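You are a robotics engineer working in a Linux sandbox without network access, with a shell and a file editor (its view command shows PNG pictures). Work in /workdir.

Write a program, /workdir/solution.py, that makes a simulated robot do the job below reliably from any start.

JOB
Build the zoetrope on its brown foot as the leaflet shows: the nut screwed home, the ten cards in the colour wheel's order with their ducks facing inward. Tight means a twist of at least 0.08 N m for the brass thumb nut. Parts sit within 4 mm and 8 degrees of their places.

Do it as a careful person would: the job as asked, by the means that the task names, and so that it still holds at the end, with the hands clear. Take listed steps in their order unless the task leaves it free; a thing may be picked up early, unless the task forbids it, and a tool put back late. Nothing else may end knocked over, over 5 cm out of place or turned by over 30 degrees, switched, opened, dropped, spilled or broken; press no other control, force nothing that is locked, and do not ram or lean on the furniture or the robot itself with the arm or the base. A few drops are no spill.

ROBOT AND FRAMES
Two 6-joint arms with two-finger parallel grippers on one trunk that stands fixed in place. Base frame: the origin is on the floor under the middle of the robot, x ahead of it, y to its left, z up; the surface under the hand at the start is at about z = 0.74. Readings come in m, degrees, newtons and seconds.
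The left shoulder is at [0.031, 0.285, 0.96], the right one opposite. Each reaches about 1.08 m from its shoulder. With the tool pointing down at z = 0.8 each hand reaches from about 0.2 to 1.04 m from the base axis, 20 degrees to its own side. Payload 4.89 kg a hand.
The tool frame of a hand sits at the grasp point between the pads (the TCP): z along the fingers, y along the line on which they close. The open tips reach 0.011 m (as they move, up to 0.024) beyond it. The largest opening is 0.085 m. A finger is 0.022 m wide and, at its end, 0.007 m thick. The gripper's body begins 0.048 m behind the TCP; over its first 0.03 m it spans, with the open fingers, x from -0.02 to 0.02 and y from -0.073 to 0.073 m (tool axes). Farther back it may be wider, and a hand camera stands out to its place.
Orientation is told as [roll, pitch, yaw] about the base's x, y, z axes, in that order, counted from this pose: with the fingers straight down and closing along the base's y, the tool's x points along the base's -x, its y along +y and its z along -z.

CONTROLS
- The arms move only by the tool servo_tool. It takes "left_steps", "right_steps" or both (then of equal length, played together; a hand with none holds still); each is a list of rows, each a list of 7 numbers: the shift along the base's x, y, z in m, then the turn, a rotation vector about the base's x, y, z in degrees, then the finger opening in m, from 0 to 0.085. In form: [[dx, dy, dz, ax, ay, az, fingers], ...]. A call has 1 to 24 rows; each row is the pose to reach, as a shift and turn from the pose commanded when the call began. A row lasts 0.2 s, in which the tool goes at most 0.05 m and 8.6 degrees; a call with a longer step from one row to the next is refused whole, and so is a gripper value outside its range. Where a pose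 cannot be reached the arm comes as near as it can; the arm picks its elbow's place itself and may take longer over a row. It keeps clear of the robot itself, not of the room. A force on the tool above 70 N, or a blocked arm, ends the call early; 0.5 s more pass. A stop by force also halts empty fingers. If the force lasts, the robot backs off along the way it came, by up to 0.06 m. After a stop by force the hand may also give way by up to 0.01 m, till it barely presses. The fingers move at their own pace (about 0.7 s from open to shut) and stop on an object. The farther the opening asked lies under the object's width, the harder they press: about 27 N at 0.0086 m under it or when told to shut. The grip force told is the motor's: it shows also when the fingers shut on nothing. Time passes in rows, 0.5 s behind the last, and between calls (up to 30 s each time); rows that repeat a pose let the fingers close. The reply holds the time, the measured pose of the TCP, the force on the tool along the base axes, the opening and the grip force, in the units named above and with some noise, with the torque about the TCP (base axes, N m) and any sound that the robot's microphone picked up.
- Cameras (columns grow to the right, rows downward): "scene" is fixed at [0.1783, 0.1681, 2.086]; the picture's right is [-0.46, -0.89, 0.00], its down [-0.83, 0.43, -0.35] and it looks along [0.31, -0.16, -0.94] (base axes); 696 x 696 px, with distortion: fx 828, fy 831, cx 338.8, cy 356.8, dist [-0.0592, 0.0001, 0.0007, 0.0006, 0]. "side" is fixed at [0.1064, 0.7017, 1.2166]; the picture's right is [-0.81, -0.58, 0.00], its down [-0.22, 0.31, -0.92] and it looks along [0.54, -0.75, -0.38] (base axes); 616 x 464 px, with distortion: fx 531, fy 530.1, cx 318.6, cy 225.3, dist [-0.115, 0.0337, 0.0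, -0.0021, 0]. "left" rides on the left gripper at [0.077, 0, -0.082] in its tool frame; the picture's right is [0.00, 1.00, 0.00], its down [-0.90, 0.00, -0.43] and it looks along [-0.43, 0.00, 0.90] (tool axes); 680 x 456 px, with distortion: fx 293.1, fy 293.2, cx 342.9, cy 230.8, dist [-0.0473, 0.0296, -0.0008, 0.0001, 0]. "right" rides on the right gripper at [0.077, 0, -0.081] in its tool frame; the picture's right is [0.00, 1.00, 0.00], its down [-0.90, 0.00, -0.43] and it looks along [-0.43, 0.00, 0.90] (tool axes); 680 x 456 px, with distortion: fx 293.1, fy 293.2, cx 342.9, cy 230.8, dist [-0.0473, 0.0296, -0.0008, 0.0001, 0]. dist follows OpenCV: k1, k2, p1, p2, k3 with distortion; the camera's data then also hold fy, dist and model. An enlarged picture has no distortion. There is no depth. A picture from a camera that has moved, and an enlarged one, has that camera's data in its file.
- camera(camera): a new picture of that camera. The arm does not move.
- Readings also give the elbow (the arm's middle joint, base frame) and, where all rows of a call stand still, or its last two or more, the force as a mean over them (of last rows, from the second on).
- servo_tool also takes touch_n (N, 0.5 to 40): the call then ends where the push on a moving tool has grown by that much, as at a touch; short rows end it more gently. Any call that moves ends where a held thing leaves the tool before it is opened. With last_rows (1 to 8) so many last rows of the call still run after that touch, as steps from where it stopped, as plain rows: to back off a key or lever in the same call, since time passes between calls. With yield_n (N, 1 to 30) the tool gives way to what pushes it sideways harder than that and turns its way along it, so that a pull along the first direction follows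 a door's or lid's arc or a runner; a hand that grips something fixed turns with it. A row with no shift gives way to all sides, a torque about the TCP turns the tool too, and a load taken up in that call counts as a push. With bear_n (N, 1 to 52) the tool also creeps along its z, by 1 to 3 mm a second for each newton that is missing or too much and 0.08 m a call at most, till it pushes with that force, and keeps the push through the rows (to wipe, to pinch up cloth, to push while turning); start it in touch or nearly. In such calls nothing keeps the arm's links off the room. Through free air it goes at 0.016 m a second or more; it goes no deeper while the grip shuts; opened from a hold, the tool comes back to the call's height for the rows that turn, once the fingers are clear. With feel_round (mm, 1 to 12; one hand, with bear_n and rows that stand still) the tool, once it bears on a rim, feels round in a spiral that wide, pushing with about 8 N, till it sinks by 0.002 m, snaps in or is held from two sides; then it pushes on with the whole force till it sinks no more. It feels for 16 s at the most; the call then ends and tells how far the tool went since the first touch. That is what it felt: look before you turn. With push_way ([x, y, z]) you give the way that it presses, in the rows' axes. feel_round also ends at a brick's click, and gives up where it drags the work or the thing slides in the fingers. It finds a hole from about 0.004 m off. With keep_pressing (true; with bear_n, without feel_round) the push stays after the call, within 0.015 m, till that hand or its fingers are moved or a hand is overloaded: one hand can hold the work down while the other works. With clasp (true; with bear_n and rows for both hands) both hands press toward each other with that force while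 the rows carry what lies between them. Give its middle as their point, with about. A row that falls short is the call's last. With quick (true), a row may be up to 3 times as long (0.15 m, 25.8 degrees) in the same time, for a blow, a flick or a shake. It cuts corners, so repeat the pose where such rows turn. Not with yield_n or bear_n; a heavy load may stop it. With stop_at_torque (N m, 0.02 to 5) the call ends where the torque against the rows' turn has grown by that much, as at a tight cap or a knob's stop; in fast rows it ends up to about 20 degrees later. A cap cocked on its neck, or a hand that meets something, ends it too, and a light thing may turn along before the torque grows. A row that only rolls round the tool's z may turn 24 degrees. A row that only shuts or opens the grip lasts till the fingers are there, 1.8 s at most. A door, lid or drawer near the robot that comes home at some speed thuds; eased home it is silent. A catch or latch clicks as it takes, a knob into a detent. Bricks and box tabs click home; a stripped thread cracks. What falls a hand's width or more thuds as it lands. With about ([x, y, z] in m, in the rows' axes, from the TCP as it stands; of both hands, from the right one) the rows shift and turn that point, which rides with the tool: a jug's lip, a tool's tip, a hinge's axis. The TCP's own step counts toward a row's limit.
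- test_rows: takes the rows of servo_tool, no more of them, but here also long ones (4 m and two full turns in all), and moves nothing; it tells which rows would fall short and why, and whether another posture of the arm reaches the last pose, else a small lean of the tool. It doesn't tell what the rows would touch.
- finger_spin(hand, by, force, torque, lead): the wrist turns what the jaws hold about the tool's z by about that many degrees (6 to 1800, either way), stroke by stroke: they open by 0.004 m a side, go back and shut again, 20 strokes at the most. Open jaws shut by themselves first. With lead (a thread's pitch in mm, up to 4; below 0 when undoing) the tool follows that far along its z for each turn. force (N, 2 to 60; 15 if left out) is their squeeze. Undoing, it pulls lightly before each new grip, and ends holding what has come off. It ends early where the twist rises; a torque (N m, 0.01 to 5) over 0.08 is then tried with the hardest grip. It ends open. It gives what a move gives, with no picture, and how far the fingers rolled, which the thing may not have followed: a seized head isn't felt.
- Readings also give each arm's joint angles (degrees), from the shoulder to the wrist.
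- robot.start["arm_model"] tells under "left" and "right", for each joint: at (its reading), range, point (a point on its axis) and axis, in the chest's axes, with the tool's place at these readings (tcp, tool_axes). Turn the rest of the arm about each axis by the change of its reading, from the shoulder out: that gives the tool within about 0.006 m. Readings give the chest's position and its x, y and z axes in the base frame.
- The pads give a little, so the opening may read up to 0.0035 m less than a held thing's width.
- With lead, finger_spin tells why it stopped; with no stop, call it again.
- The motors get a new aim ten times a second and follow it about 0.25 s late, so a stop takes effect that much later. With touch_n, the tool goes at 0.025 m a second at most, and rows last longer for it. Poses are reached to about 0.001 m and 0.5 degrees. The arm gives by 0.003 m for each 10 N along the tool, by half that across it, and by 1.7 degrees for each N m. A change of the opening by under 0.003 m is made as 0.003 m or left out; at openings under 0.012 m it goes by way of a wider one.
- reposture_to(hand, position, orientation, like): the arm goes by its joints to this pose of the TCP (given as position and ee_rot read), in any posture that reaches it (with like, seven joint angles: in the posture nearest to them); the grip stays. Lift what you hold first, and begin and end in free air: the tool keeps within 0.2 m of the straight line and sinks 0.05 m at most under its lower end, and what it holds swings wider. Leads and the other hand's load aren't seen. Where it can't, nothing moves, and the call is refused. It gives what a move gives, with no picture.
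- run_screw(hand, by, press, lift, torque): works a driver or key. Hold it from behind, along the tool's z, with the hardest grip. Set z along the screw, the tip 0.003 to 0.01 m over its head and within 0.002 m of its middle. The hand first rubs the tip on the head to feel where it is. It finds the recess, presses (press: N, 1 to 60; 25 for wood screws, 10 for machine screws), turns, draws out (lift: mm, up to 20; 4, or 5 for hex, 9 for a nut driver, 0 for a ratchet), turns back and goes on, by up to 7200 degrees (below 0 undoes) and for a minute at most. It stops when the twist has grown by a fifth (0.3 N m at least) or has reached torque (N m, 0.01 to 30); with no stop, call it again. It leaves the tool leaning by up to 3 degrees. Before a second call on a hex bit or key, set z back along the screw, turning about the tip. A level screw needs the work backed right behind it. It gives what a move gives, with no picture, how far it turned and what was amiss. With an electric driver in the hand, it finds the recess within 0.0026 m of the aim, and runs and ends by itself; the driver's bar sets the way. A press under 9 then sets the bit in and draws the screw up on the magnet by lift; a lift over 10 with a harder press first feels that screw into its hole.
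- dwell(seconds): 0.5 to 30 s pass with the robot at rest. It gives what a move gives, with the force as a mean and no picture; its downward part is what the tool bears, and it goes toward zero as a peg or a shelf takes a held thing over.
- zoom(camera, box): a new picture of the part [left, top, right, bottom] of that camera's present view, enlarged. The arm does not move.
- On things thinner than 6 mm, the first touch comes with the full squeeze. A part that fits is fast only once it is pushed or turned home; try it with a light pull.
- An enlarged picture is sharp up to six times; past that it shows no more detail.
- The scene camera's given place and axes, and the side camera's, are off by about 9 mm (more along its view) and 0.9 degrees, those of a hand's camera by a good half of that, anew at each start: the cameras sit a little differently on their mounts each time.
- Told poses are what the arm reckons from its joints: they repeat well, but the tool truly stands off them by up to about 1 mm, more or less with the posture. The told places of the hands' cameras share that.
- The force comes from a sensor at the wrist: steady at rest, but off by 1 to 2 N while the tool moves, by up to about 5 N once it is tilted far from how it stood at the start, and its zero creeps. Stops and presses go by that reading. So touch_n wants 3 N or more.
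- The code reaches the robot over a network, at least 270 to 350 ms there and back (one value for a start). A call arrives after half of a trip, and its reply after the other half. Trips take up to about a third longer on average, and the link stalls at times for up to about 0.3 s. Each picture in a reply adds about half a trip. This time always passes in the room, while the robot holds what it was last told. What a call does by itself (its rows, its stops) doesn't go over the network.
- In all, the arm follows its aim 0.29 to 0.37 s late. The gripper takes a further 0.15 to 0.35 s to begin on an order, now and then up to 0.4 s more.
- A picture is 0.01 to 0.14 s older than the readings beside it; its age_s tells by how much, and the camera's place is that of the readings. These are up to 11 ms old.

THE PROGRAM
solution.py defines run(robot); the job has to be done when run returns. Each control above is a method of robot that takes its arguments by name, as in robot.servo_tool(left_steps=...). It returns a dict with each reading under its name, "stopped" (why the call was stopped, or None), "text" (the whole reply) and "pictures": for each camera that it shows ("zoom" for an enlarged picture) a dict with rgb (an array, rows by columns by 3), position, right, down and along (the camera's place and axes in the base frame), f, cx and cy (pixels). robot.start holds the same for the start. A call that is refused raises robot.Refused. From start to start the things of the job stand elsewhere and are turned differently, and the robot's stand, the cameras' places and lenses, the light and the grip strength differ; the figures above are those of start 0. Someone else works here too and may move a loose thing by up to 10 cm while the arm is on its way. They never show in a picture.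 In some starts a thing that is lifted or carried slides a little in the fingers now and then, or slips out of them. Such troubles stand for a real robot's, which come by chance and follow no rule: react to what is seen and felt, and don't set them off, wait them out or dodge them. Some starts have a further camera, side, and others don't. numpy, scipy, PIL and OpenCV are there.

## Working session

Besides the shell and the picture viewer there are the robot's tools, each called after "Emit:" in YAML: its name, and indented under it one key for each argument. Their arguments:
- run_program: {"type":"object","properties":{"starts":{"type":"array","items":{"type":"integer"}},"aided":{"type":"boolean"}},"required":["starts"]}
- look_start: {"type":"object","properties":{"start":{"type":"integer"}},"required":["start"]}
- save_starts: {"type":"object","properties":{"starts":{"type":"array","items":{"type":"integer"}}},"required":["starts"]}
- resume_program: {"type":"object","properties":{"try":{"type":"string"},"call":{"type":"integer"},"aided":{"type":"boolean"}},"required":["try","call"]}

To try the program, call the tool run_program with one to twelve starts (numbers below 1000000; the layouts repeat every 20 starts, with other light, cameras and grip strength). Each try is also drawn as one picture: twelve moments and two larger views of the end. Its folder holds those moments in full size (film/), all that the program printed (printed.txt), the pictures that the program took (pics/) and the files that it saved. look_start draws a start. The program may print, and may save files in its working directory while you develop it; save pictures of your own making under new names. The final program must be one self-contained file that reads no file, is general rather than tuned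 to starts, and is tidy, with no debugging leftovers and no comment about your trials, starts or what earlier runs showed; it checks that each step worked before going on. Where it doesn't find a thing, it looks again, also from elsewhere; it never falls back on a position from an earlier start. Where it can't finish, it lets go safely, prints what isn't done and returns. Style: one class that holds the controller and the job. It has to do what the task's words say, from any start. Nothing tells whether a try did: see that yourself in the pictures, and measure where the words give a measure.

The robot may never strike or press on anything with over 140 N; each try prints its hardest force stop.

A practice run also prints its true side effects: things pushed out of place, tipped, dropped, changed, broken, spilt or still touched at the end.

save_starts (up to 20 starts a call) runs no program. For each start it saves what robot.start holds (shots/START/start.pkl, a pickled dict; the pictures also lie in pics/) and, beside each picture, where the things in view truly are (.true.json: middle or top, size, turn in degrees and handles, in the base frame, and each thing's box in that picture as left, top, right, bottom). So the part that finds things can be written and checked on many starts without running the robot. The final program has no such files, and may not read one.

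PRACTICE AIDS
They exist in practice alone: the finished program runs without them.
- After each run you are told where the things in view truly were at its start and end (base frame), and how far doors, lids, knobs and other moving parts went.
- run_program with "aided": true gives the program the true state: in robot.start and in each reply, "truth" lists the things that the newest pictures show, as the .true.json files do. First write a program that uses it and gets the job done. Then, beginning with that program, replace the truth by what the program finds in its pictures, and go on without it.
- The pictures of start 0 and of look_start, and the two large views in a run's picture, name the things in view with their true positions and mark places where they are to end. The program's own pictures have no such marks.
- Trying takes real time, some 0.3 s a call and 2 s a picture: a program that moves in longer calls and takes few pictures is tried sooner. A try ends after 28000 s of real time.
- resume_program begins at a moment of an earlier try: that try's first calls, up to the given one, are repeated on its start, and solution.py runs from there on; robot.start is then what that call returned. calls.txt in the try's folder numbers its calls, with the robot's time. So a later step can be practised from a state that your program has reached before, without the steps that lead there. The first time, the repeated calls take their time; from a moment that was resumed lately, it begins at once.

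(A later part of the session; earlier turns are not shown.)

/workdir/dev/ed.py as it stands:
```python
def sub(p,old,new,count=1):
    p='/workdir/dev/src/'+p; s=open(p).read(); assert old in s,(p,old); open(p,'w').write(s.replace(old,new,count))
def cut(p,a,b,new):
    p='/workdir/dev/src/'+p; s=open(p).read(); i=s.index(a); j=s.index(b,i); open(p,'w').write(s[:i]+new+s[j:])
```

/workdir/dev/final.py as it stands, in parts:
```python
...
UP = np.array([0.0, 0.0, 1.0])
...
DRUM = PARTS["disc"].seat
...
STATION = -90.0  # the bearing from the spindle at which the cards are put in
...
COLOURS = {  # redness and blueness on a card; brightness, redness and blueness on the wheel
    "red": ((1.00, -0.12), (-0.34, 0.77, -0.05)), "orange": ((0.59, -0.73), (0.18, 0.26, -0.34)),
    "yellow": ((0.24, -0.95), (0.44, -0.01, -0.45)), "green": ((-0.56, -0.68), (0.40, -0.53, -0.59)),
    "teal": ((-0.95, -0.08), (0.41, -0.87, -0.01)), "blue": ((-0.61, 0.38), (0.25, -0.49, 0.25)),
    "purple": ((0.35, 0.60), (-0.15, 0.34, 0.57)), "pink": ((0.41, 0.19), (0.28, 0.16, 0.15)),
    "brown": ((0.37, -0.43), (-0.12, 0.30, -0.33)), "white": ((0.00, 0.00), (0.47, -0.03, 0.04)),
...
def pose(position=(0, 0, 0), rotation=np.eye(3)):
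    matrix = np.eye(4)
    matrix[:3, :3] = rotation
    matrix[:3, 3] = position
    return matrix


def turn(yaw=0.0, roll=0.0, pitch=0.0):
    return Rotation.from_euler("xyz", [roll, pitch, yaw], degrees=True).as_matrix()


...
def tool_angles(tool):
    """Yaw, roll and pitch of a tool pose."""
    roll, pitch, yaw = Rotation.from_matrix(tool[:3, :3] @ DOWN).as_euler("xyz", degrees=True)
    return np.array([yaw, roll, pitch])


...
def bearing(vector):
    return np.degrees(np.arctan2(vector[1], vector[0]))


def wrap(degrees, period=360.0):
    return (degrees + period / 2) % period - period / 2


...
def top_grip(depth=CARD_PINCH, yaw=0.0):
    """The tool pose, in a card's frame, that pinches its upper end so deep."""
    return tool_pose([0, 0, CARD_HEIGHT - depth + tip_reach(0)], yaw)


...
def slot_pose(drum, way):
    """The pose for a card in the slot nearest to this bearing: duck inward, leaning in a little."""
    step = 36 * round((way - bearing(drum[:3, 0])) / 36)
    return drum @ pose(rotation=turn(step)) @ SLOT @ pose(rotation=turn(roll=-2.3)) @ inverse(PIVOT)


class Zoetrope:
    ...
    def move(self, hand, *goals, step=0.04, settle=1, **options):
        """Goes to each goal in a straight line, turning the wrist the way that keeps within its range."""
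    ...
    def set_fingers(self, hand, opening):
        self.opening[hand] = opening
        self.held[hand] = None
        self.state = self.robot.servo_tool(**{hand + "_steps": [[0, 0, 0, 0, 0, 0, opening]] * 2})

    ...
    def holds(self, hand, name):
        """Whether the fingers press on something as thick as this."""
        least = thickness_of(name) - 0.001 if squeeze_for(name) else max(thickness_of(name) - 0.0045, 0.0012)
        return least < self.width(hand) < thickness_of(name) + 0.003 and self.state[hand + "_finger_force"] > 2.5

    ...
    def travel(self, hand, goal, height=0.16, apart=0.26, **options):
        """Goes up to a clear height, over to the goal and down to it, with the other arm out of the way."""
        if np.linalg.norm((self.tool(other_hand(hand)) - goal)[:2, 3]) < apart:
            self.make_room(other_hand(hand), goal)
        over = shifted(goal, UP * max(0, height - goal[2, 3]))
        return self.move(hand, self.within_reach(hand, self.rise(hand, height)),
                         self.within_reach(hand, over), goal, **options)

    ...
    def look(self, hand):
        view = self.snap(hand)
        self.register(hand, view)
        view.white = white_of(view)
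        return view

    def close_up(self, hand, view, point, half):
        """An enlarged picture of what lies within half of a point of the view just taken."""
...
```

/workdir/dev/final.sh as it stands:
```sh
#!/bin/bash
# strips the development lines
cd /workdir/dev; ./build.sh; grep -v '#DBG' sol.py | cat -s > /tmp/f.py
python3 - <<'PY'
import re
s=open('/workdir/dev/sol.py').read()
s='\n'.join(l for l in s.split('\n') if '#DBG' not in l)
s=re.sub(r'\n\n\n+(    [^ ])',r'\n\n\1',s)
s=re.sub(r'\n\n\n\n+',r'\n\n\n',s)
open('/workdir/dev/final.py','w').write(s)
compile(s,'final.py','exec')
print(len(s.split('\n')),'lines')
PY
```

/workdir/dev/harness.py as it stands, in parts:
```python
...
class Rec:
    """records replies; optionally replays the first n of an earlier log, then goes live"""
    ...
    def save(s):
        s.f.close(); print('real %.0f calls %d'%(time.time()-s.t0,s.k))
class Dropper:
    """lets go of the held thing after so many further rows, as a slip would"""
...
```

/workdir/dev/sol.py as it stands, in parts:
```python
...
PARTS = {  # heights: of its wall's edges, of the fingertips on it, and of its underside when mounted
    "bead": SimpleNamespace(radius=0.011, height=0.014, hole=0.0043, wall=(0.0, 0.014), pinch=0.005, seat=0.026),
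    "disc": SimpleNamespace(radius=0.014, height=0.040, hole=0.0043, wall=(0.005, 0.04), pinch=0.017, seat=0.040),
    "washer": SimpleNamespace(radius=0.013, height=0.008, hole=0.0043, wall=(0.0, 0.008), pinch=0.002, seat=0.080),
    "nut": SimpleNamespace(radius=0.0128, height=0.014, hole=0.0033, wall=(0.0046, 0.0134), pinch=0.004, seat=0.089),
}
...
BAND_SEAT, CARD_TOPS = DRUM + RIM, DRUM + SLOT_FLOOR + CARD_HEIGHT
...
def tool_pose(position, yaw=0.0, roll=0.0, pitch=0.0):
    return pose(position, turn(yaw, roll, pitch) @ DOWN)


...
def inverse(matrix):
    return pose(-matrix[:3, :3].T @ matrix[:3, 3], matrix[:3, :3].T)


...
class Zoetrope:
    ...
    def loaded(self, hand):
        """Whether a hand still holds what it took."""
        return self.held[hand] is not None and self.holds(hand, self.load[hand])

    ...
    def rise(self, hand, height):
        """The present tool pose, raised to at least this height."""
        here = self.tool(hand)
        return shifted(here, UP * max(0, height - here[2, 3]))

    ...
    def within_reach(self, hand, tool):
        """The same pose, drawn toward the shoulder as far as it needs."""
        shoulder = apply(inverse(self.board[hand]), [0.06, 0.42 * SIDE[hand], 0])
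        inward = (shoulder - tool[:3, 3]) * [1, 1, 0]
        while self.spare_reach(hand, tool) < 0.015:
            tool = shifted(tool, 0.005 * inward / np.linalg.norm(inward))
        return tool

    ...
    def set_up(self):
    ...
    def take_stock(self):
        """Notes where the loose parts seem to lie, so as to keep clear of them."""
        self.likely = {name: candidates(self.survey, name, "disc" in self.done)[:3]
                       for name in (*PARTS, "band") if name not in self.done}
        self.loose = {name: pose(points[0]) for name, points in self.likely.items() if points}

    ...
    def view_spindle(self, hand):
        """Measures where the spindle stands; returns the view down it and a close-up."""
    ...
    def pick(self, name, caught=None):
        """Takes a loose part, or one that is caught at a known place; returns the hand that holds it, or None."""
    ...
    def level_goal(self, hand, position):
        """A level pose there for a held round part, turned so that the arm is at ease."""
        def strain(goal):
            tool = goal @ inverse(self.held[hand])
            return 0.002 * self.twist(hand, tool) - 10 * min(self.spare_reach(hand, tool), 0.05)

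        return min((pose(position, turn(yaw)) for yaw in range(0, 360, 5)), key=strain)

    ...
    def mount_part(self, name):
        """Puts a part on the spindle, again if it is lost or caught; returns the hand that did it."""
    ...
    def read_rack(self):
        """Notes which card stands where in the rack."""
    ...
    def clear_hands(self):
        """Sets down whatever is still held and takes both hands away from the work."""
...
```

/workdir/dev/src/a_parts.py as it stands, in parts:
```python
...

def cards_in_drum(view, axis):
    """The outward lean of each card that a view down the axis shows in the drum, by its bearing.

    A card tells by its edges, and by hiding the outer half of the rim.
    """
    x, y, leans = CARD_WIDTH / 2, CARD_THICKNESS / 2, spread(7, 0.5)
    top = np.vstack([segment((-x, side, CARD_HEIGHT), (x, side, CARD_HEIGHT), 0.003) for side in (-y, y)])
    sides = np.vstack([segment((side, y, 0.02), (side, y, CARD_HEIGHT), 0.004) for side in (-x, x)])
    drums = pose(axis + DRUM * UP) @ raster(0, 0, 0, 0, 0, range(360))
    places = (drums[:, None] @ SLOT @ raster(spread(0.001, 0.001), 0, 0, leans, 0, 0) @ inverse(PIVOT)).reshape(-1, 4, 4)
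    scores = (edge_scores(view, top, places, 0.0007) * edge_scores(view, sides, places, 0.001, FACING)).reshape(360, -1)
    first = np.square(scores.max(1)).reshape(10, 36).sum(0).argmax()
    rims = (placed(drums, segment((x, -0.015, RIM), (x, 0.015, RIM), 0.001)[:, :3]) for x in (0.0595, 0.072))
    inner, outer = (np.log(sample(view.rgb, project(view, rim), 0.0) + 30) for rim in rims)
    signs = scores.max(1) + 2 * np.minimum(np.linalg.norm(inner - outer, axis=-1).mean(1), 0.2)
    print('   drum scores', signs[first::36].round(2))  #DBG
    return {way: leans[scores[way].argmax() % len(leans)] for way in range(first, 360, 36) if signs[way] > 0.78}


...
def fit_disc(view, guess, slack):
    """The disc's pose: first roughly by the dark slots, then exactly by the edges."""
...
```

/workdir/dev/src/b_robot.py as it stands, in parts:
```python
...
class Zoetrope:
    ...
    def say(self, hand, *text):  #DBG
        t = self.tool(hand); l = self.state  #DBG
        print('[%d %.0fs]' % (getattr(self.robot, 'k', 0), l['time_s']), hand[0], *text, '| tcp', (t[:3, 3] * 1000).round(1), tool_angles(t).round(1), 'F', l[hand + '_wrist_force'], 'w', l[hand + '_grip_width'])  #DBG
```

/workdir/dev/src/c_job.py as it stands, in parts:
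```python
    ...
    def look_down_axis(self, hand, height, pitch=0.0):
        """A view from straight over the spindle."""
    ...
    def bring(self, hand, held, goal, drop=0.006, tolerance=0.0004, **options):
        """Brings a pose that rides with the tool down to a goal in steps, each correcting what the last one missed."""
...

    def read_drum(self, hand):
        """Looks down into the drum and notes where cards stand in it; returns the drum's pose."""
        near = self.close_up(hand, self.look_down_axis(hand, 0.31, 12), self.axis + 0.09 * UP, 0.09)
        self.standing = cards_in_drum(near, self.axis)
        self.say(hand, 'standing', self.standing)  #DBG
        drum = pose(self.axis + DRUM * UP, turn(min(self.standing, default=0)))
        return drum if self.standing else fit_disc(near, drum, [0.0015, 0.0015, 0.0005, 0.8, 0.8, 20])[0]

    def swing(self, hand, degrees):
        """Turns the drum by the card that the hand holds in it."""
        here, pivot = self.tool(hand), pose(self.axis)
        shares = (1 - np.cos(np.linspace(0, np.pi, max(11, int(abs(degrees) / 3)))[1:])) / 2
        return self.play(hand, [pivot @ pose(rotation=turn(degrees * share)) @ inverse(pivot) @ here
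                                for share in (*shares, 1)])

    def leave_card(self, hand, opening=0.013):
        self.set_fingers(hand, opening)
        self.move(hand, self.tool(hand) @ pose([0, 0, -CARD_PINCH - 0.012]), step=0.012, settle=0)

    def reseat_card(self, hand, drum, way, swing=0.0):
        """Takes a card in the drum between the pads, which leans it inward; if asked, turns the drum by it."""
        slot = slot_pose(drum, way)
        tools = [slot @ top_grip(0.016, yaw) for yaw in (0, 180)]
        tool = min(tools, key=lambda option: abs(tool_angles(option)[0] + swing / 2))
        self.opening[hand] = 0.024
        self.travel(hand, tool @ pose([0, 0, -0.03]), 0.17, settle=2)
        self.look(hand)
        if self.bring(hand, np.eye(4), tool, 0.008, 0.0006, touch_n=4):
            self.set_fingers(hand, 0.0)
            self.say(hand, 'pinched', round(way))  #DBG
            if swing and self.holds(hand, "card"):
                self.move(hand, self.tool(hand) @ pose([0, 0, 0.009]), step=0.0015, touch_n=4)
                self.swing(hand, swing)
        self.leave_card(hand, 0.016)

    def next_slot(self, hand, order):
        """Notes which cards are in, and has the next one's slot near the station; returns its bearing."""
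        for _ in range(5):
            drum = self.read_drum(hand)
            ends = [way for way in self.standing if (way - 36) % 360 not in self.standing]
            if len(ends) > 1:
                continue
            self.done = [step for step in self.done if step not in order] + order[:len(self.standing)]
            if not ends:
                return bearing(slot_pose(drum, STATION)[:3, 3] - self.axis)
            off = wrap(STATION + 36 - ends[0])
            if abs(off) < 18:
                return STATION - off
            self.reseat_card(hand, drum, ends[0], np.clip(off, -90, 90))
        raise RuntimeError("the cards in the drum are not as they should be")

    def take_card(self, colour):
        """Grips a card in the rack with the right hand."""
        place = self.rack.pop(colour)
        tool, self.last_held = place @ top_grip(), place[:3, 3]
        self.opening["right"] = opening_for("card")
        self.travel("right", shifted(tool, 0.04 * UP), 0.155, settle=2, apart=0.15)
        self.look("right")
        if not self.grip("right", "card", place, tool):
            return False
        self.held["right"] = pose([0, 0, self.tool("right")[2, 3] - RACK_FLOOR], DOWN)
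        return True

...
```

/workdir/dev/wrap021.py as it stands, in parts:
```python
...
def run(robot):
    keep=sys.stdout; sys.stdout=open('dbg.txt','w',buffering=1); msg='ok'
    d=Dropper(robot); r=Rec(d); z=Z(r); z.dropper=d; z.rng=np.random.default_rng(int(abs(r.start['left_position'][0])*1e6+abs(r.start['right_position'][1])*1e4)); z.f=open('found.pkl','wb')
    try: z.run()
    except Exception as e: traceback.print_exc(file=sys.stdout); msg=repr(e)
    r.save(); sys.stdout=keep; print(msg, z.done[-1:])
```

```bash
cd /workdir/dev; cat > /tmp/e.py <<'EOF'
import sys; sys.path.insert(0,'/workdir/dev')
from ed import *
cut('a_parts.py','def cards_in_drum(view, axis):','    x, y, leans =','''def cards_in_drum(view, axis):
    """For each slot's bearing, how surely a view down the axis shows a card in it (above 0), and its outward lean.

    A card tells by its edges, and by hiding the outer half of the rim.
    """
''')
sub('a_parts.py','''    return {way: leans[scores[way].argmax() % len(leans)] for way in range(first, 360, 36) if signs[way] > 0.78}
''','''    return {way: (signs[way] - 0.78, leans[scores[way].argmax() % len(leans)]) for way in range(first, 360, 36)}


def row_ends(ways):
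    """Of the bearings of cards in the drum, those that have no card next to them clockwise."""
    return [way for way in ways if (way - 36) % 360 not in ways]
''')
cut('c_job.py','    def read_drum(self, hand):','    def swing(','''    def read_drum(self, hand, count, doubt=0.2):
        """Looks down into the drum and notes where cards stand in it; returns the drum's pose.

        Unless the picture shows so many cards in a row, the fingers feel for those that it leaves in doubt.
        """
        near = self.close_up(hand, self.look_down_axis(hand, 0.31, 12), self.axis + 0.09 * UP, 0.09)
        slots = cards_in_drum(near, self.axis)
        drum = pose(self.axis + DRUM * UP, turn(min(slots)))
        ways = [way for way, (sign, _) in slots.items() if sign > 0]
        if len(ways) != count or len(row_ends(ways)) > 1:
            ways = [way for way, (sign, _) in slots.items()
                    if sign > doubt or sign > -doubt / 2 and self.reseat_card(hand, drum, way)]
        self.standing = {way: slots[way][1] for way in ways}
        self.say(hand, 'standing', self.standing)  #DBG
        return drum if ways else fit_disc(near, drum, [0.0015, 0.0015, 0.0005, 0.8, 0.8, 20])[0]

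''')
cut('c_job.py','    def reseat_card(','    def take_card(','''    def reseat_card(self, hand, drum, way, swing=0.0):
        """Pinches a card in the drum, which leans it inward, and turns the drum by it if asked; False if none is there."""
        slot = slot_pose(drum, way)
        tools = [slot @ top_grip(0.016, yaw) for yaw in (0, 180)]
        tool = min(tools, key=lambda option: abs(tool_angles(option)[0] + swing / 2))
        self.opening[hand] = 0.024
        self.travel(hand, tool @ pose([0, 0, -0.03]), 0.17, settle=2)
        self.look(hand)
        there = not self.bring(hand, np.eye(4), tool, 0.008, 0.0006, touch_n=4)
        if not there:
            self.set_fingers(hand, 0.0)
            there = self.holds(hand, "card")
            self.say(hand, 'pinched', round(way))  #DBG
            if swing and there:
                self.move(hand, self.tool(hand) @ pose([0, 0, 0.009]), step=0.0015, touch_n=4)
                self.swing(hand, swing)
        self.leave_card(hand, 0.016)
        return there

    def next_slot(self, hand, order):
        """Notes which cards are in, and has the next one's slot near the station; returns its bearing."""
        count = sum(colour in self.done for colour in order)
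        for doubt in (0.2, 0.2, 0.3, 0.4, 0.6, 0.6):
            drum = self.read_drum(hand, count, doubt)
            ends = row_ends(self.standing)
            if len(ends) > 1:
                continue
            self.done = [step for step in self.done if step not in order] + order[:len(self.standing)]
            if not ends:
                return bearing(slot_pose(drum, STATION)[:3, 3] - self.axis)
            off = wrap(STATION + 36 - ends[0])
            if abs(off) < 18:
                return STATION - off
            self.reseat_card(hand, drum, ends[0], np.clip(off, -90, 90))
        raise RuntimeError("the cards in the drum are not as they should be")

''')
sub('c_job.py','''            drum = self.read_drum(hand)
            ways = [way for way, lean''','''            drum = self.read_drum(hand, len(COLOURS))
            ways = [way for way, lean''')
EOF
python3 /tmp/e.py; ./final.sh; cp final.py ../solution.py
```

```text
1795 lines
```

Emit:
run_program:
  starts: [571,2061]

```text
start 571: the program ran to its end; ended at 887 s after 433 calls; force stops 0; side effects: none; picture: runs/027_start571/film.png
truly, at the start (base frame, m): bearing bead middle [0.86, -0.144, 0.763], turned 127.0 degrees; drum disc middle [0.664, 0.172, 0.776], turned -175.0 degrees; picture card middle [0.83, -0.19, 0.796], turned -90.0 degrees; picture card middle [0.68, -0.31, 0.796], turned -90.0 degrees; picture card middle [0.83, -0.31, 0.796], turned -90.0 degrees; picture card middle [0.68, -0.19, 0.796], turned -90.0 degrees; picture card middle [0.755, -0.28, 0.796], turned -90.0 degrees; picture card middle [0.755, -0.16, 0.796], turned -90.0 degrees; picture card middle [0.83, -0.25, 0.796], turned -90.0 degrees; picture card middle [0.68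, -0.25, 0.796], turned -90.0 degrees; picture card middle [0.755, -0.22, 0.796], turned -90.0 degrees; picture card middle [0.755, -0.34, 0.796], turned -90.0 degrees; drum band middle [0.928, 0.309, 0.768], turned 170.0 degrees; thick washer middle [0.836, 0.002, 0.76], turned -112.0 degrees; brass thumb nut middle [0.907, -0.224, 0.763], turned -112.0 degrees; zoetrope foot middle [0.72, -0.015, 0.807], turned -90.0 degrees
truly, at the end (base frame, m): bearing bead middle [0.72, -0.015, 0.789], turned -32.0 degrees; drum disc middle [0.719, -0.015, 0.816], turned 144.0 degrees; picture card middle [0.68, -0.068, 0.836], turned 144.0 degrees; picture card middle [0.656, -0.035, 0.836], turned 108.0 degrees; picture card middle [0.657, 0.006, 0.836], turned 72.0 degrees; picture card middle [0.681, 0.039, 0.836], turned 36.0 degrees; picture card middle [0.72, 0.051, 0.836], turned -1.0 degrees; picture card middle [0.758, 0.038, 0.836], turned -36.0 degrees; picture card middle [0.782, 0.005, 0.836], turned -72.0 degrees; picture card middle [0.78, -0.036, 0.836], turned -108.0 degrees; picture card middle [0.758, -0.069, 0.836], turned -145.0 degrees; picture card middle [0.719, -0.079, 0.836], turned 180.0 degrees; drum band middle [0.72, -0.014, 0.823], turned 100.0 degrees; thick washer middle [0.719, -0.016, 0.84], turned -4.0 degrees; brass thumb nut middle [0.719, -0.015, 0.852], turned -84.0 degrees; orange t-shirt middle [0.794, 0.557, 0.778], its own corners (two of the hem, then the upper outer ends) [[0.75, 0.572, 0.745], [0.805, 0.575, 0.745], [0.893, 0.576, 0.745], [0.749, 0.506, 0.745]], the middle of its top edge [0.823, 0.555, 0.801], 19% lying open
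The zoetrope is built.

start 2061: the program ran to its end; ended at 913 s after 458 calls; force stops 0; side effects: none; picture: runs/027_start2061/film.png
truly, at the start (base frame, m): bearing bead middle [0.838, 0.204, 0.763], turned 125.0 degrees; drum disc middle [0.565, 0.216, 0.776], turned -74.0 degrees; picture card middle [0.73, -0.14, 0.796], turned -90.0 degrees; picture card middle [0.58, -0.26, 0.796], turned -90.0 degrees; picture card middle [0.73, -0.26, 0.796], turned -90.0 degrees; picture card middle [0.58, -0.14, 0.796], turned -90.0 degrees; picture card middle [0.655, -0.23, 0.796], turned -90.0 degrees; picture card middle [0.655, -0.11, 0.796], turned -90.0 degrees; picture card middle [0.73, -0.2, 0.796], turned -90.0 degrees; picture card middle [0.58, -0.2, 0.796], turned -90.0 degrees; picture card middle [0.655, -0.17, 0.796], turned -90.0 degrees; picture card middle [0.655, -0.29, 0.796], turned -90.0 degrees; drum band middle [0.817, 0.346, 0.768], turned 2.0 degrees; thick washer middle [0.81, 0.063, 0.76], turned 99.0 degrees; brass thumb nut middle [0.831, 0.142, 0.763], turned -67.0 degrees; zoetrope foot middle [0.62, 0.035, 0.807], turned -90.0 degrees
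truly, at the end (base frame, m): bearing bead middle [0.621, 0.035, 0.789], turned -147.0 degrees; drum disc middle [0.62, 0.035, 0.816], turned -144.0 degrees; picture card middle [0.582, -0.018, 0.836], turned 145.0 degrees; picture card middle [0.558, 0.014, 0.836], turned 108.0 degrees; picture card middle [0.557, 0.055, 0.836], turned 72.0 degrees; picture card middle [0.581, 0.088, 0.836], turned 36.0 degrees; picture card middle [0.62, 0.101, 0.836], turned 0.0 degrees; picture card middle [0.659, 0.089, 0.836], turned -35.0 degrees; picture card middle [0.681, 0.056, 0.836], turned -72.0 degrees; picture card middle [0.683, 0.015, 0.836], turned -108.0 degrees; picture card middle [0.66, -0.018, 0.836], turned -144.0 degrees; picture card middle [0.621, -0.029, 0.836], turned -180.0 degrees; drum band middle [0.621, 0.037, 0.823], turned -52.0 degrees; thick washer middle [0.62, 0.035, 0.84], turned 63.0 degrees; brass thumb nut middle [0.621, 0.035, 0.852], turned -73.0 degrees; orange t-shirt middle [0.694, 0.607, 0.778], its own corners (two of the hem, then the upper outer ends) [[0.65, 0.622, 0.745], [0.705, 0.625, 0.745], [0.793, 0.626, 0.745], [0.649, 0.555, 0.745]], the middle of its top edge [0.724, 0.605, 0.801], 19% lying open
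The zoetrope is built.
```

View /workdir/runs/027_start571/film.png

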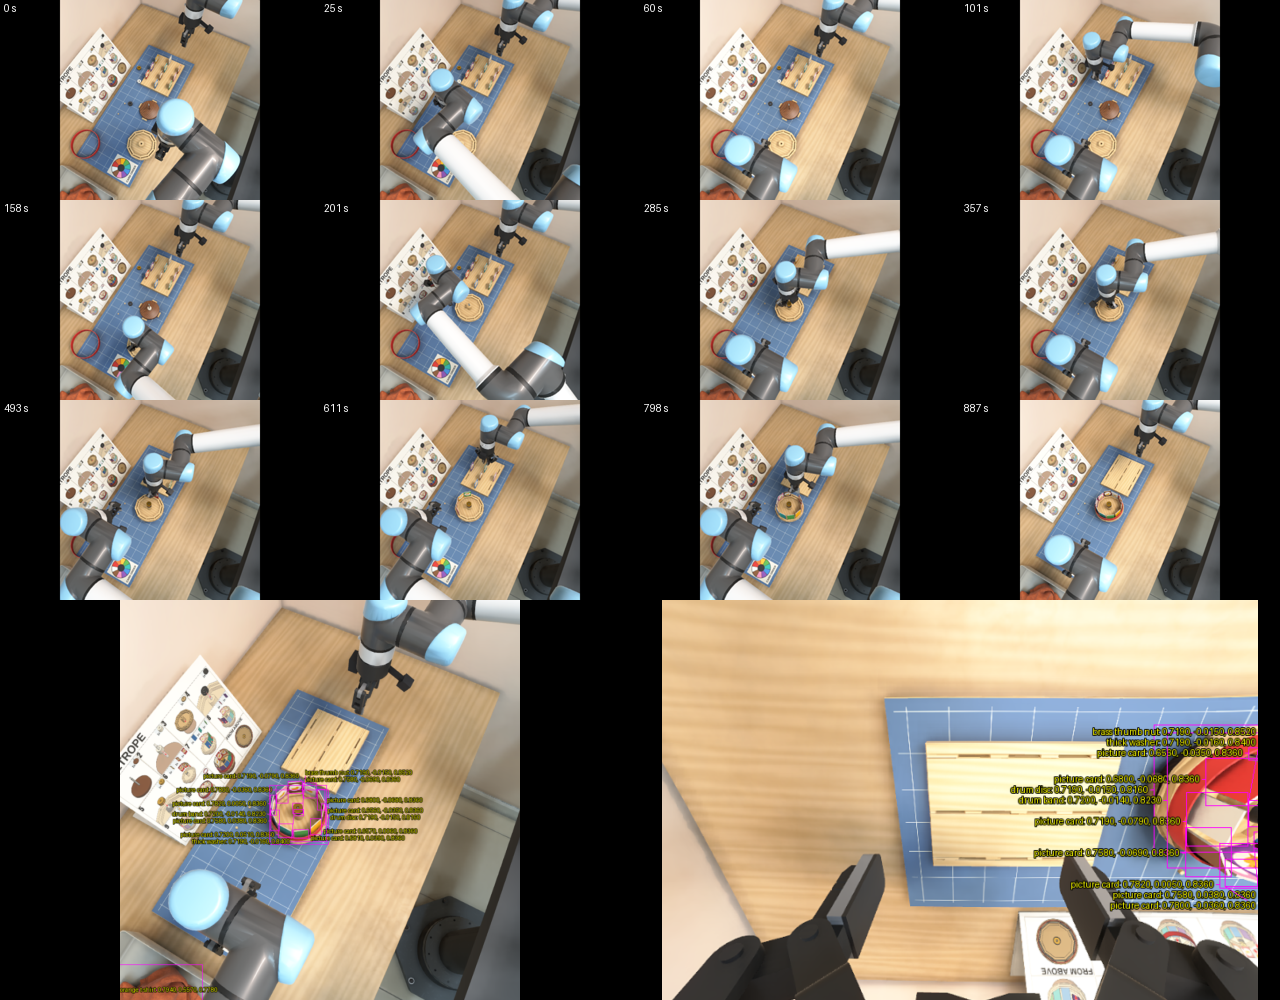

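```bash
ls /workdir/runs/027_start571 /workdir/runs/027_start571/film; ls /workdir/runs/027_start571/pics | head -20; tail -3 /workdir/runs/027_start571/calls.txt | cut -c1-200
```

```text
/workdir/runs/027_start571:
calls.txt
film
film.png
pics
printed.txt
solution.py

/workdir/runs/027_start571/film:
00_0s.png
01_25s.png
02_60s.png
03_101s.png
04_158s.png
05_201s.png
06_285s.png
07_357s.png
08_493s.png
09_611s.png
10_798s.png
11_887s.png
000_left.json
000_left.png
000_right.json
000_right.png
000_scene.json
000_scene.png
000_side.json
000_side.png
003_zoom.json
003_zoom.png
006_zoom.json
006_zoom.png
008_zoom.json
008_zoom.png
011_zoom.json
011_zoom.png
013_zoom.json
013_zoom.png
018_zoom.json
018_zoom.png
431 882.0 s zoom
432 883.8 s servo_tool
433 886.5 s servo_tool
```

```bash
cd /workdir/dev; cp final.py final_027.py; cp sol.py sol028.py; cat > wrap028.py <<'EOF'
import sys, traceback, pickle, copy
sys.path.insert(0,'/workdir/dev')
from sol028 import *
from harness import Rec, Dropper
np.set_printoptions(precision=4,suppress=True,linewidth=200,legacy='1.25')
NAMES=dict(bead='bearing bead',disc='drum disc',washer='thick washer',nut='brass thumb nut',band='drum band')
class Z(Zoetrope):
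    drops={}
    def C(self):
        C=np.array(self.robot.truth['zoetrope foot']['centre'])-self.axis; C[2]=.756; return C
    def true(self,name):
        t=self.robot.truth.get(NAMES[name]); return t and ((np.array(t['centre'])-self.C())*1000).round().tolist()+[t['yaw'],t['tilt']]
    def grip(self,hand,name,*a):
        ok=super().grip(hand,name,*a)
        if ok and self.drops.get(name):
            self.drops[name]-=1; self.dropper.hand=hand; self.dropper.left=int(self.rng.integers(4,16)); print('ARM',name,self.dropper.left)
        return ok
    def measure(self,hand,name,near):
        p=super().measure(hand,name,near); print('   TRUE',name,self.true(name)); return p
    def sweep(self):
        super().sweep(); print('   SWEPT',{n:self.true(n) for n in NAMES if n not in self.done})
    def build(self):
        self.drops=dict(bead=2,disc=2,washer=2,nut=2,band=2)
        self.set_up(); self.read_rack()
        self.travel("right", self.within_reach("right", tool_pose([0.09, -0.2, 0.23])))
        self.survey.append(self.look("right")); self.take_stock(); self.view_spindle("right")
        for name in PARTS:
            try: self.mount_part(name); print('MOUNTED',name,self.true(name))
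            except RuntimeError as e:
                print('FAILED',name,e,self.true(name)); self.dropper.left=None; self.clear_hands()
                if name=='disc': return
            self.done.append(name)
        for _ in range(4):
            hand=self.pick('band')
            if hand is None: continue
            tool=self.level_goal(hand, self.axis + (CARD_TOPS + 0.022) * UP)@inverse(self.held[hand])
            self.travel(hand,tool,tool[2,3],settle=2,apart=.1)
            if self.loaded(hand): print('MOUNTED band'); break
            self.set_fingers(hand,.016); self.move(hand,self.rise(hand,.19))
def run(robot):
    keep=sys.stdout; sys.stdout=open('dbg.txt','w',buffering=1); msg='ok'
    d=Dropper(robot); r=Rec(d); z=Z(r); z.dropper=d; z.rng=np.random.default_rng(int(abs(r.start['left_position'][0])*1e6+abs(r.start['right_position'][1])*1e4))
    try: z.run()
    except Exception as e: traceback.print_exc(file=sys.stdout); msg=repr(e)
    r.save(); sys.stdout=keep; print(msg, z.done[-1:])
EOF
cp wrap028.py ../solution.py
```

```text
(no output)
```

Emit:
run_program:
  starts: [2052,2028,2077,2082,2018,2063]
  aided: true

```text
start 2052: the program ran to its end; ended at 562 s after 300 calls; force stops 0; side effects: none; picture: runs/028_start2052/film.png
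truly, at the start (base frame, m): bearing bead middle [0.842, -0.056, 0.763], turned 94.0 degrees; drum disc middle [0.556, 0.232, 0.776], turned 73.0 degrees; picture card middle [0.73, -0.14, 0.796], turned -90.0 degrees; picture card middle [0.58, -0.26, 0.796], turned -90.0 degrees; picture card middle [0.73, -0.26, 0.796], turned -90.0 degrees; picture card middle [0.58, -0.14, 0.796], turned -90.0 degrees; picture card middle [0.655, -0.23, 0.796], turned -90.0 degrees; picture card middle [0.655, -0.11, 0.796], turned -90.0 degrees; picture card middle [0.73, -0.2, 0.796], turned -90.0 degrees; picture card middle [0.58, -0.2, 0.796], turned -90.0 degrees; picture card middle [0.655, -0.17, 0.796], turned -90.0 degrees; picture card middle [0.655, -0.29, 0.796], turned -90.0 degrees; drum band middle [0.76, 0.335, 0.768], turned -90.0 degrees; thick washer middle [0.731, -0.035, 0.76], turned 173.0 degrees; brass thumb nut middle [0.721, 0.164, 0.763], turned 37.0 degrees; zoetrope foot middle [0.62, 0.035, 0.807], turned -90.0 degrees
truly, at the end (base frame, m): bearing bead middle [0.62, 0.035, 0.789], turned 88.0 degrees; drum disc middle [0.62, 0.034, 0.816], turned 46.0 degrees; picture card middle [0.73, -0.14, 0.796], turned -90.0 degrees; picture card middle [0.58, -0.26, 0.796], turned -90.0 degrees; picture card middle [0.73, -0.26, 0.796], turned -90.0 degrees; picture card middle [0.58, -0.14, 0.796], turned -90.0 degrees; picture card middle [0.655, -0.23, 0.796], turned -90.0 degrees; picture card middle [0.655, -0.11, 0.796], turned -90.0 degrees; picture card middle [0.73, -0.2, 0.796], turned -90.0 degrees; picture card middle [0.58, -0.2, 0.796], turned -90.0 degrees; picture card middle [0.655, -0.17, 0.796], turned -90.0 degrees; picture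 card middle [0.655, -0.29, 0.796], turned -90.0 degrees; drum band middle [0.634, 0.07, 0.814], turned -116.0 degrees; thick washer middle [0.62, 0.034, 0.84], turned 52.0 degrees; brass thumb nut middle [0.62, 0.035, 0.858], turned 136.0 degrees; orange t-shirt middle [0.694, 0.607, 0.778], its own corners (two of the hem, then the upper outer ends) [[0.65, 0.622, 0.745], [0.705, 0.625, 0.745], [0.793, 0.626, 0.745], [0.649, 0.555, 0.745]], the middle of its top edge [0.724, 0.605, 0.801], 19% lying open
ok ['nut']

start 2028: the program ran to its end; ended at 324 s after 170 calls; force stops 0; side effects: none; picture: runs/028_start2028/film.png
truly, at the start (base frame, m): bearing bead middle [0.698, 0.154, 0.763], turned -46.0 degrees; drum disc middle [0.504, 0.213, 0.774], turned 117.0 degrees; picture card middle [0.73, -0.14, 0.796], turned -90.0 degrees; picture card middle [0.58, -0.26, 0.796], turned -90.0 degrees; picture card middle [0.73, -0.26, 0.796], turned -90.0 degrees; picture card middle [0.58, -0.14, 0.796], turned -90.0 degrees; picture card middle [0.655, -0.23, 0.796], turned -90.0 degrees; picture card middle [0.655, -0.11, 0.796], turned -90.0 degrees; picture card middle [0.73, -0.2, 0.796], turned -90.0 degrees; picture card middle [0.58, -0.2, 0.796], turned -90.0 degrees; picture card middle [0.655, -0.17, 0.796], turned -90.0 degrees; picture card middle [0.655, -0.29, 0.796], turned -90.0 degrees; drum band middle [0.76, 0.335, 0.768], turned -90.0 degrees; thick washer middle [0.817, -0.033, 0.76], turned 36.0 degrees; brass thumb nut middle [0.71, 0.226, 0.763], turned 162.0 degrees; zoetrope foot middle [0.62, 0.035, 0.807], turned -90.0 degrees
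truly, at the end (base frame, m): bearing bead middle [0.62, 0.035, 0.789], turned -38.0 degrees; drum disc middle [0.596, 0.071, 0.832], turned 93.0 degrees; picture card middle [0.73, -0.14, 0.796], turned -90.0 degrees; picture card middle [0.58, -0.26, 0.796], turned -90.0 degrees; picture card middle [0.73, -0.26, 0.796], turned -90.0 degrees; picture card middle [0.58, -0.14, 0.796], turned -90.0 degrees; picture card middle [0.655, -0.23, 0.796], turned -90.0 degrees; picture card middle [0.655, -0.11, 0.796], turned -90.0 degrees; picture card middle [0.73, -0.2, 0.796], turned -90.0 degrees; picture card middle [0.58, -0.2, 0.796], turned -90.0 degrees; picture card middle [0.655, -0.17, 0.796], turned -90.0 degrees; picture card middle [0.655, -0.29, 0.796], turned -90.0 degrees; drum band middle [0.76, 0.335, 0.768], turned -90.0 degrees; thick washer middle [0.817, -0.033, 0.76], turned 36.0 degrees; brass thumb nut middle [0.71, 0.226, 0.763], turned 162.0 degrees; orange t-shirt middle [0.694, 0.607, 0.778], its own corners (two of the hem, then the upper outer ends) [[0.65, 0.622, 0.745], [0.705, 0.625, 0.745], [0.793, 0.626, 0.745], [0.649, 0.555, 0.745]], the middle of its top edge [0.724, 0.605, 0.801], 19% lying open
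ok ['bead']

start 2077: the program ran to its end; ended at 728 s after 381 calls; force stops 0; side effects: none; picture: runs/028_start2077/film.png
truly, at the start (base frame, m): bearing bead middle [0.755, -0.01, 0.763], turned -90.0 degrees; drum disc middle [0.66, 0.18, 0.776], turned -90.0 degrees; picture card middle [0.78, -0.19, 0.796], turned -90.0 degrees; picture card middle [0.63, -0.31, 0.796], turned -90.0 degrees; picture card middle [0.78, -0.31, 0.796], turned -90.0 degrees; picture card middle [0.63, -0.19, 0.796], turned -90.0 degrees; picture card middle [0.705, -0.28, 0.796], turned -90.0 degrees; picture card middle [0.705, -0.16, 0.796], turned -90.0 degrees; picture card middle [0.78, -0.25, 0.796], turned -90.0 degrees; picture card middle [0.63, -0.25, 0.796], turned -90.0 degrees; picture card middle [0.705, -0.22, 0.796], turned -90.0 degrees; picture card middle [0.705, -0.34, 0.796], turned -90.0 degrees; drum band middle [0.81, 0.285, 0.768], turned -90.0 degrees; thick washer middle [0.862, -0.102, 0.76], turned 136.0 degrees; brass thumb nut middle [0.882, -0.161, 0.763], turned -160.0 degrees; zoetrope foot middle [0.67, -0.015, 0.807], turned -90.0 degrees
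truly, at the end (base frame, m): bearing bead middle [0.67, -0.015, 0.789], turned -43.0 degrees; drum disc middle [0.67, -0.015, 0.816], turned -92.0 degrees; picture card middle [0.78, -0.19, 0.796], turned -90.0 degrees; picture card middle [0.63, -0.31, 0.796], turned -90.0 degrees; picture card middle [0.78, -0.31, 0.796], turned -90.0 degrees; picture card middle [0.63, -0.19, 0.796], turned -90.0 degrees; picture card middle [0.705, -0.28, 0.796], turned -90.0 degrees; picture card middle [0.705, -0.16, 0.796], turned -90.0 degrees; picture card middle [0.78, -0.25, 0.796], turned -90.0 degrees; picture card middle [0.63, -0.25, 0.796], turned -90.0 degrees; picture card middle [0.705, -0.22, 0.796], turned -90.0 degrees; picture card middle [0.705, -0.34, 0.796], turned -90.0 degrees; drum band middle [0.611, 0.246, 0.768], turned -111.0 degrees; thick washer middle [0.688, 0.008, 0.804], turned 137.0 degrees; brass thumb nut middle [0.703, -0.033, 0.807], turned 14.0 degrees; orange t-shirt middle [0.744, 0.557, 0.778], its own corners (two of the hem, then the upper outer ends) [[0.7, 0.572, 0.745], [0.755, 0.575, 0.745], [0.843, 0.576, 0.745], [0.699, 0.506, 0.745]], the middle of its top edge [0.773, 0.555, 0.801], 19% lying open
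ok ['nut']

start 2082: the program ran to its end; ended at 357 s after 179 calls; force stops 0; side effects: none; picture: runs/028_start2082/film.png
truly, at the start (base frame, m): bearing bead middle [0.659, 0.122, 0.763], turned 154.0 degrees; drum disc middle [0.61, 0.23, 0.776], turned -90.0 degrees; picture card middle [0.73, -0.14, 0.796], turned -90.0 degrees; picture card middle [0.58, -0.26, 0.796], turned -90.0 degrees; picture card middle [0.73, -0.26, 0.796], turned -90.0 degrees; picture card middle [0.58, -0.14, 0.796], turned -90.0 degrees; picture card middle [0.655, -0.23, 0.796], turned -90.0 degrees; picture card middle [0.655, -0.11, 0.796], turned -90.0 degrees; picture card middle [0.73, -0.2, 0.796], turned -90.0 degrees; picture card middle [0.58, -0.2, 0.796], turned -90.0 degrees; picture card middle [0.655, -0.17, 0.796], turned -90.0 degrees; picture card middle [0.655, -0.29, 0.796], turned -90.0 degrees; drum band middle [0.83, 0.372, 0.766], turned -90.0 degrees; thick washer middle [0.821, 0.045, 0.76], turned -31.0 degrees; brass thumb nut middle [0.824, -0.095, 0.763], turned 81.0 degrees; zoetrope foot middle [0.62, 0.035, 0.807], turned -90.0 degrees
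truly, at the end (base frame, m): bearing bead middle [0.62, 0.035, 0.789], turned -138.0 degrees; drum disc middle [0.616, 0.105, 0.823], turned -112.0 degrees; picture card middle [0.73, -0.14, 0.796], turned -90.0 degrees; picture card middle [0.58, -0.26, 0.796], turned -90.0 degrees; picture card middle [0.73, -0.26, 0.796], turned -90.0 degrees; picture card middle [0.58, -0.14, 0.796], turned -90.0 degrees; picture card middle [0.655, -0.23, 0.796], turned -90.0 degrees; picture card middle [0.655, -0.11, 0.796], turned -90.0 degrees; picture card middle [0.73, -0.2, 0.796], turned -90.0 degrees; picture card middle [0.58, -0.2, 0.796], turned -90.0 degrees; picture card middle [0.655, -0.17, 0.796], turned -90.0 degrees; picture card middle [0.655, -0.29, 0.796], turned -90.0 degrees; drum band middle [0.83, 0.372, 0.766], turned -90.0 degrees; thick washer middle [0.821, 0.045, 0.76], turned -31.0 degrees; brass thumb nut middle [0.824, -0.095, 0.763], turned 81.0 degrees; orange t-shirt middle [0.694, 0.607, 0.778], its own corners (two of the hem, then the upper outer ends) [[0.65, 0.622, 0.745], [0.705, 0.625, 0.745], [0.793, 0.626, 0.745], [0.649, 0.556, 0.745]], the middle of its top edge [0.723, 0.605, 0.801], 19% lying open
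ok ['bead']

start 2018: the program ran to its end; ended at 569 s after 323 calls; force stops 0; side effects: none; picture: runs/028_start2018/film.png
truly, at the start (base frame, m): bearing bead middle [0.951, 0.074, 0.763], turned -139.0 degrees; drum disc middle [0.657, 0.133, 0.775], turned -98.0 degrees; picture card middle [0.88, -0.24, 0.796], turned -90.0 degrees; picture card middle [0.73, -0.36, 0.796], turned -90.0 degrees; picture card middle [0.88, -0.36, 0.796], turned -90.0 degrees; picture card middle [0.73, -0.24, 0.796], turned -90.0 degrees; picture card middle [0.805, -0.33, 0.796], turned -90.0 degrees; picture card middle [0.805, -0.21, 0.796], turned -90.0 degrees; picture card middle [0.88, -0.3, 0.796], turned -90.0 degrees; picture card middle [0.73, -0.3, 0.796], turned -90.0 degrees; picture card middle [0.805, -0.27, 0.796], turned -90.0 degrees; picture card middle [0.805, -0.39, 0.796], turned -90.0 degrees; drum band middle [0.98, 0.261, 0.768], turned 65.0 degrees; thick washer middle [0.9, 0.081, 0.76], turned 89.0 degrees; brass thumb nut middle [0.915, -0.14, 0.763], turned 139.0 degrees; zoetrope foot middle [0.77, -0.065, 0.807], turned -90.0 degrees
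truly, at the end (base frame, m): bearing bead middle [0.689, -0.237, 0.766], turned 93.0 degrees; drum disc middle [0.77, -0.065, 0.802], turned -115.0 degrees; picture card middle [0.88, -0.24, 0.796], turned -90.0 degrees; picture card middle [0.73, -0.36, 0.796], turned -90.0 degrees; picture card middle [0.88, -0.36, 0.796], turned -90.0 degrees; picture card middle [0.73, -0.24, 0.796], turned -90.0 degrees; picture card middle [0.805, -0.33, 0.796], turned -90.0 degrees; picture card middle [0.805, -0.21, 0.796], turned -90.0 degrees; picture card middle [0.88, -0.3, 0.796], turned -90.0 degrees; picture card middle [0.73, -0.3, 0.796], turned -90.0 degrees; picture card middle [0.805, -0.27, 0.796], turned -90.0 degrees; picture card middle [0.805, -0.39, 0.796], turned -90.0 degrees; drum band middle [0.71, 0.115, 0.768], turned 52.0 degrees; thick washer middle [0.77, -0.065, 0.826], turned 75.0 degrees; brass thumb nut middle [0.829, -0.098, 0.803], turned 105.0 degrees; orange t-shirt middle [0.844, 0.507, 0.778], its own corners (two of the hem, then the upper outer ends) [[0.8, 0.522, 0.745], [0.855, 0.525, 0.745], [0.943, 0.526, 0.745], [0.799, 0.456, 0.745]], the middle of its top edge [0.873, 0.505, 0.801], 19% lying open
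ok ['nut']

start 2063: the program ran to its end; ended at 352 s after 183 calls; force stops 0; side effects: none; picture: runs/028_start2063/film.png
truly, at the start (base frame, m): bearing bead middle [0.911, 0.109, 0.763], turned -45.0 degrees; drum disc middle [0.71, 0.18, 0.776], turned -90.0 degrees; picture card middle [0.83, -0.19, 0.796], turned -90.0 degrees; picture card middle [0.68, -0.31, 0.796], turned -90.0 degrees; picture card middle [0.83, -0.31, 0.796], turned -90.0 degrees; picture card middle [0.68, -0.19, 0.796], turned -90.0 degrees; picture card middle [0.755, -0.28, 0.796], turned -90.0 degrees; picture card middle [0.755, -0.16, 0.796], turned -90.0 degrees; picture card middle [0.83, -0.25, 0.796], turned -90.0 degrees; picture card middle [0.68, -0.25, 0.796], turned -90.0 degrees; picture card middle [0.755, -0.22, 0.796], turned -90.0 degrees; picture card middle [0.755, -0.34, 0.796], turned -90.0 degrees; drum band middle [0.958, 0.313, 0.766], turned -32.0 degrees; thick washer middle [0.881, -0.217, 0.76], turned 27.0 degrees; brass thumb nut middle [0.841, 0.06, 0.763], turned 72.0 degrees; zoetrope foot middle [0.72, -0.015, 0.807], turned -90.0 degrees
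truly, at the end (base frame, m): bearing bead middle [0.72, -0.015, 0.789], turned -39.0 degrees; drum disc middle [0.72, -0.015, 0.816], turned -91.0 degrees; picture card middle [0.83, -0.19, 0.796], turned -90.0 degrees; picture card middle [0.68, -0.31, 0.796], turned -90.0 degrees; picture card middle [0.83, -0.31, 0.796], turned -90.0 degrees; picture card middle [0.68, -0.19, 0.796], turned -90.0 degrees; picture card middle [0.755, -0.28, 0.796], turned -90.0 degrees; picture card middle [0.755, -0.16, 0.796], turned -90.0 degrees; picture card middle [0.83, -0.25, 0.796], turned -90.0 degrees; picture card middle [0.68, -0.25, 0.796], turned -90.0 degrees; picture card middle [0.755, -0.22, 0.796], turned -90.0 degrees; picture card middle [0.755, -0.34, 0.796], turned -90.0 degrees; drum band middle [0.958, 0.313, 0.766], turned -32.0 degrees; thick washer middle [0.882, -0.133, 0.768], turned 167.0 degrees; brass thumb nut middle [0.801, 0.036, 0.763], turned 150.0 degrees; orange t-shirt middle [0.794, 0.557, 0.778], its own corners (two of the hem, then the upper outer ends) [[0.75, 0.572, 0.745], [0.805, 0.575, 0.745], [0.893, 0.576, 0.745], [0.749, 0.505, 0.745]], the middle of its top edge [0.824, 0.555, 0.801], 19% lying open
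ok ['nut']
```

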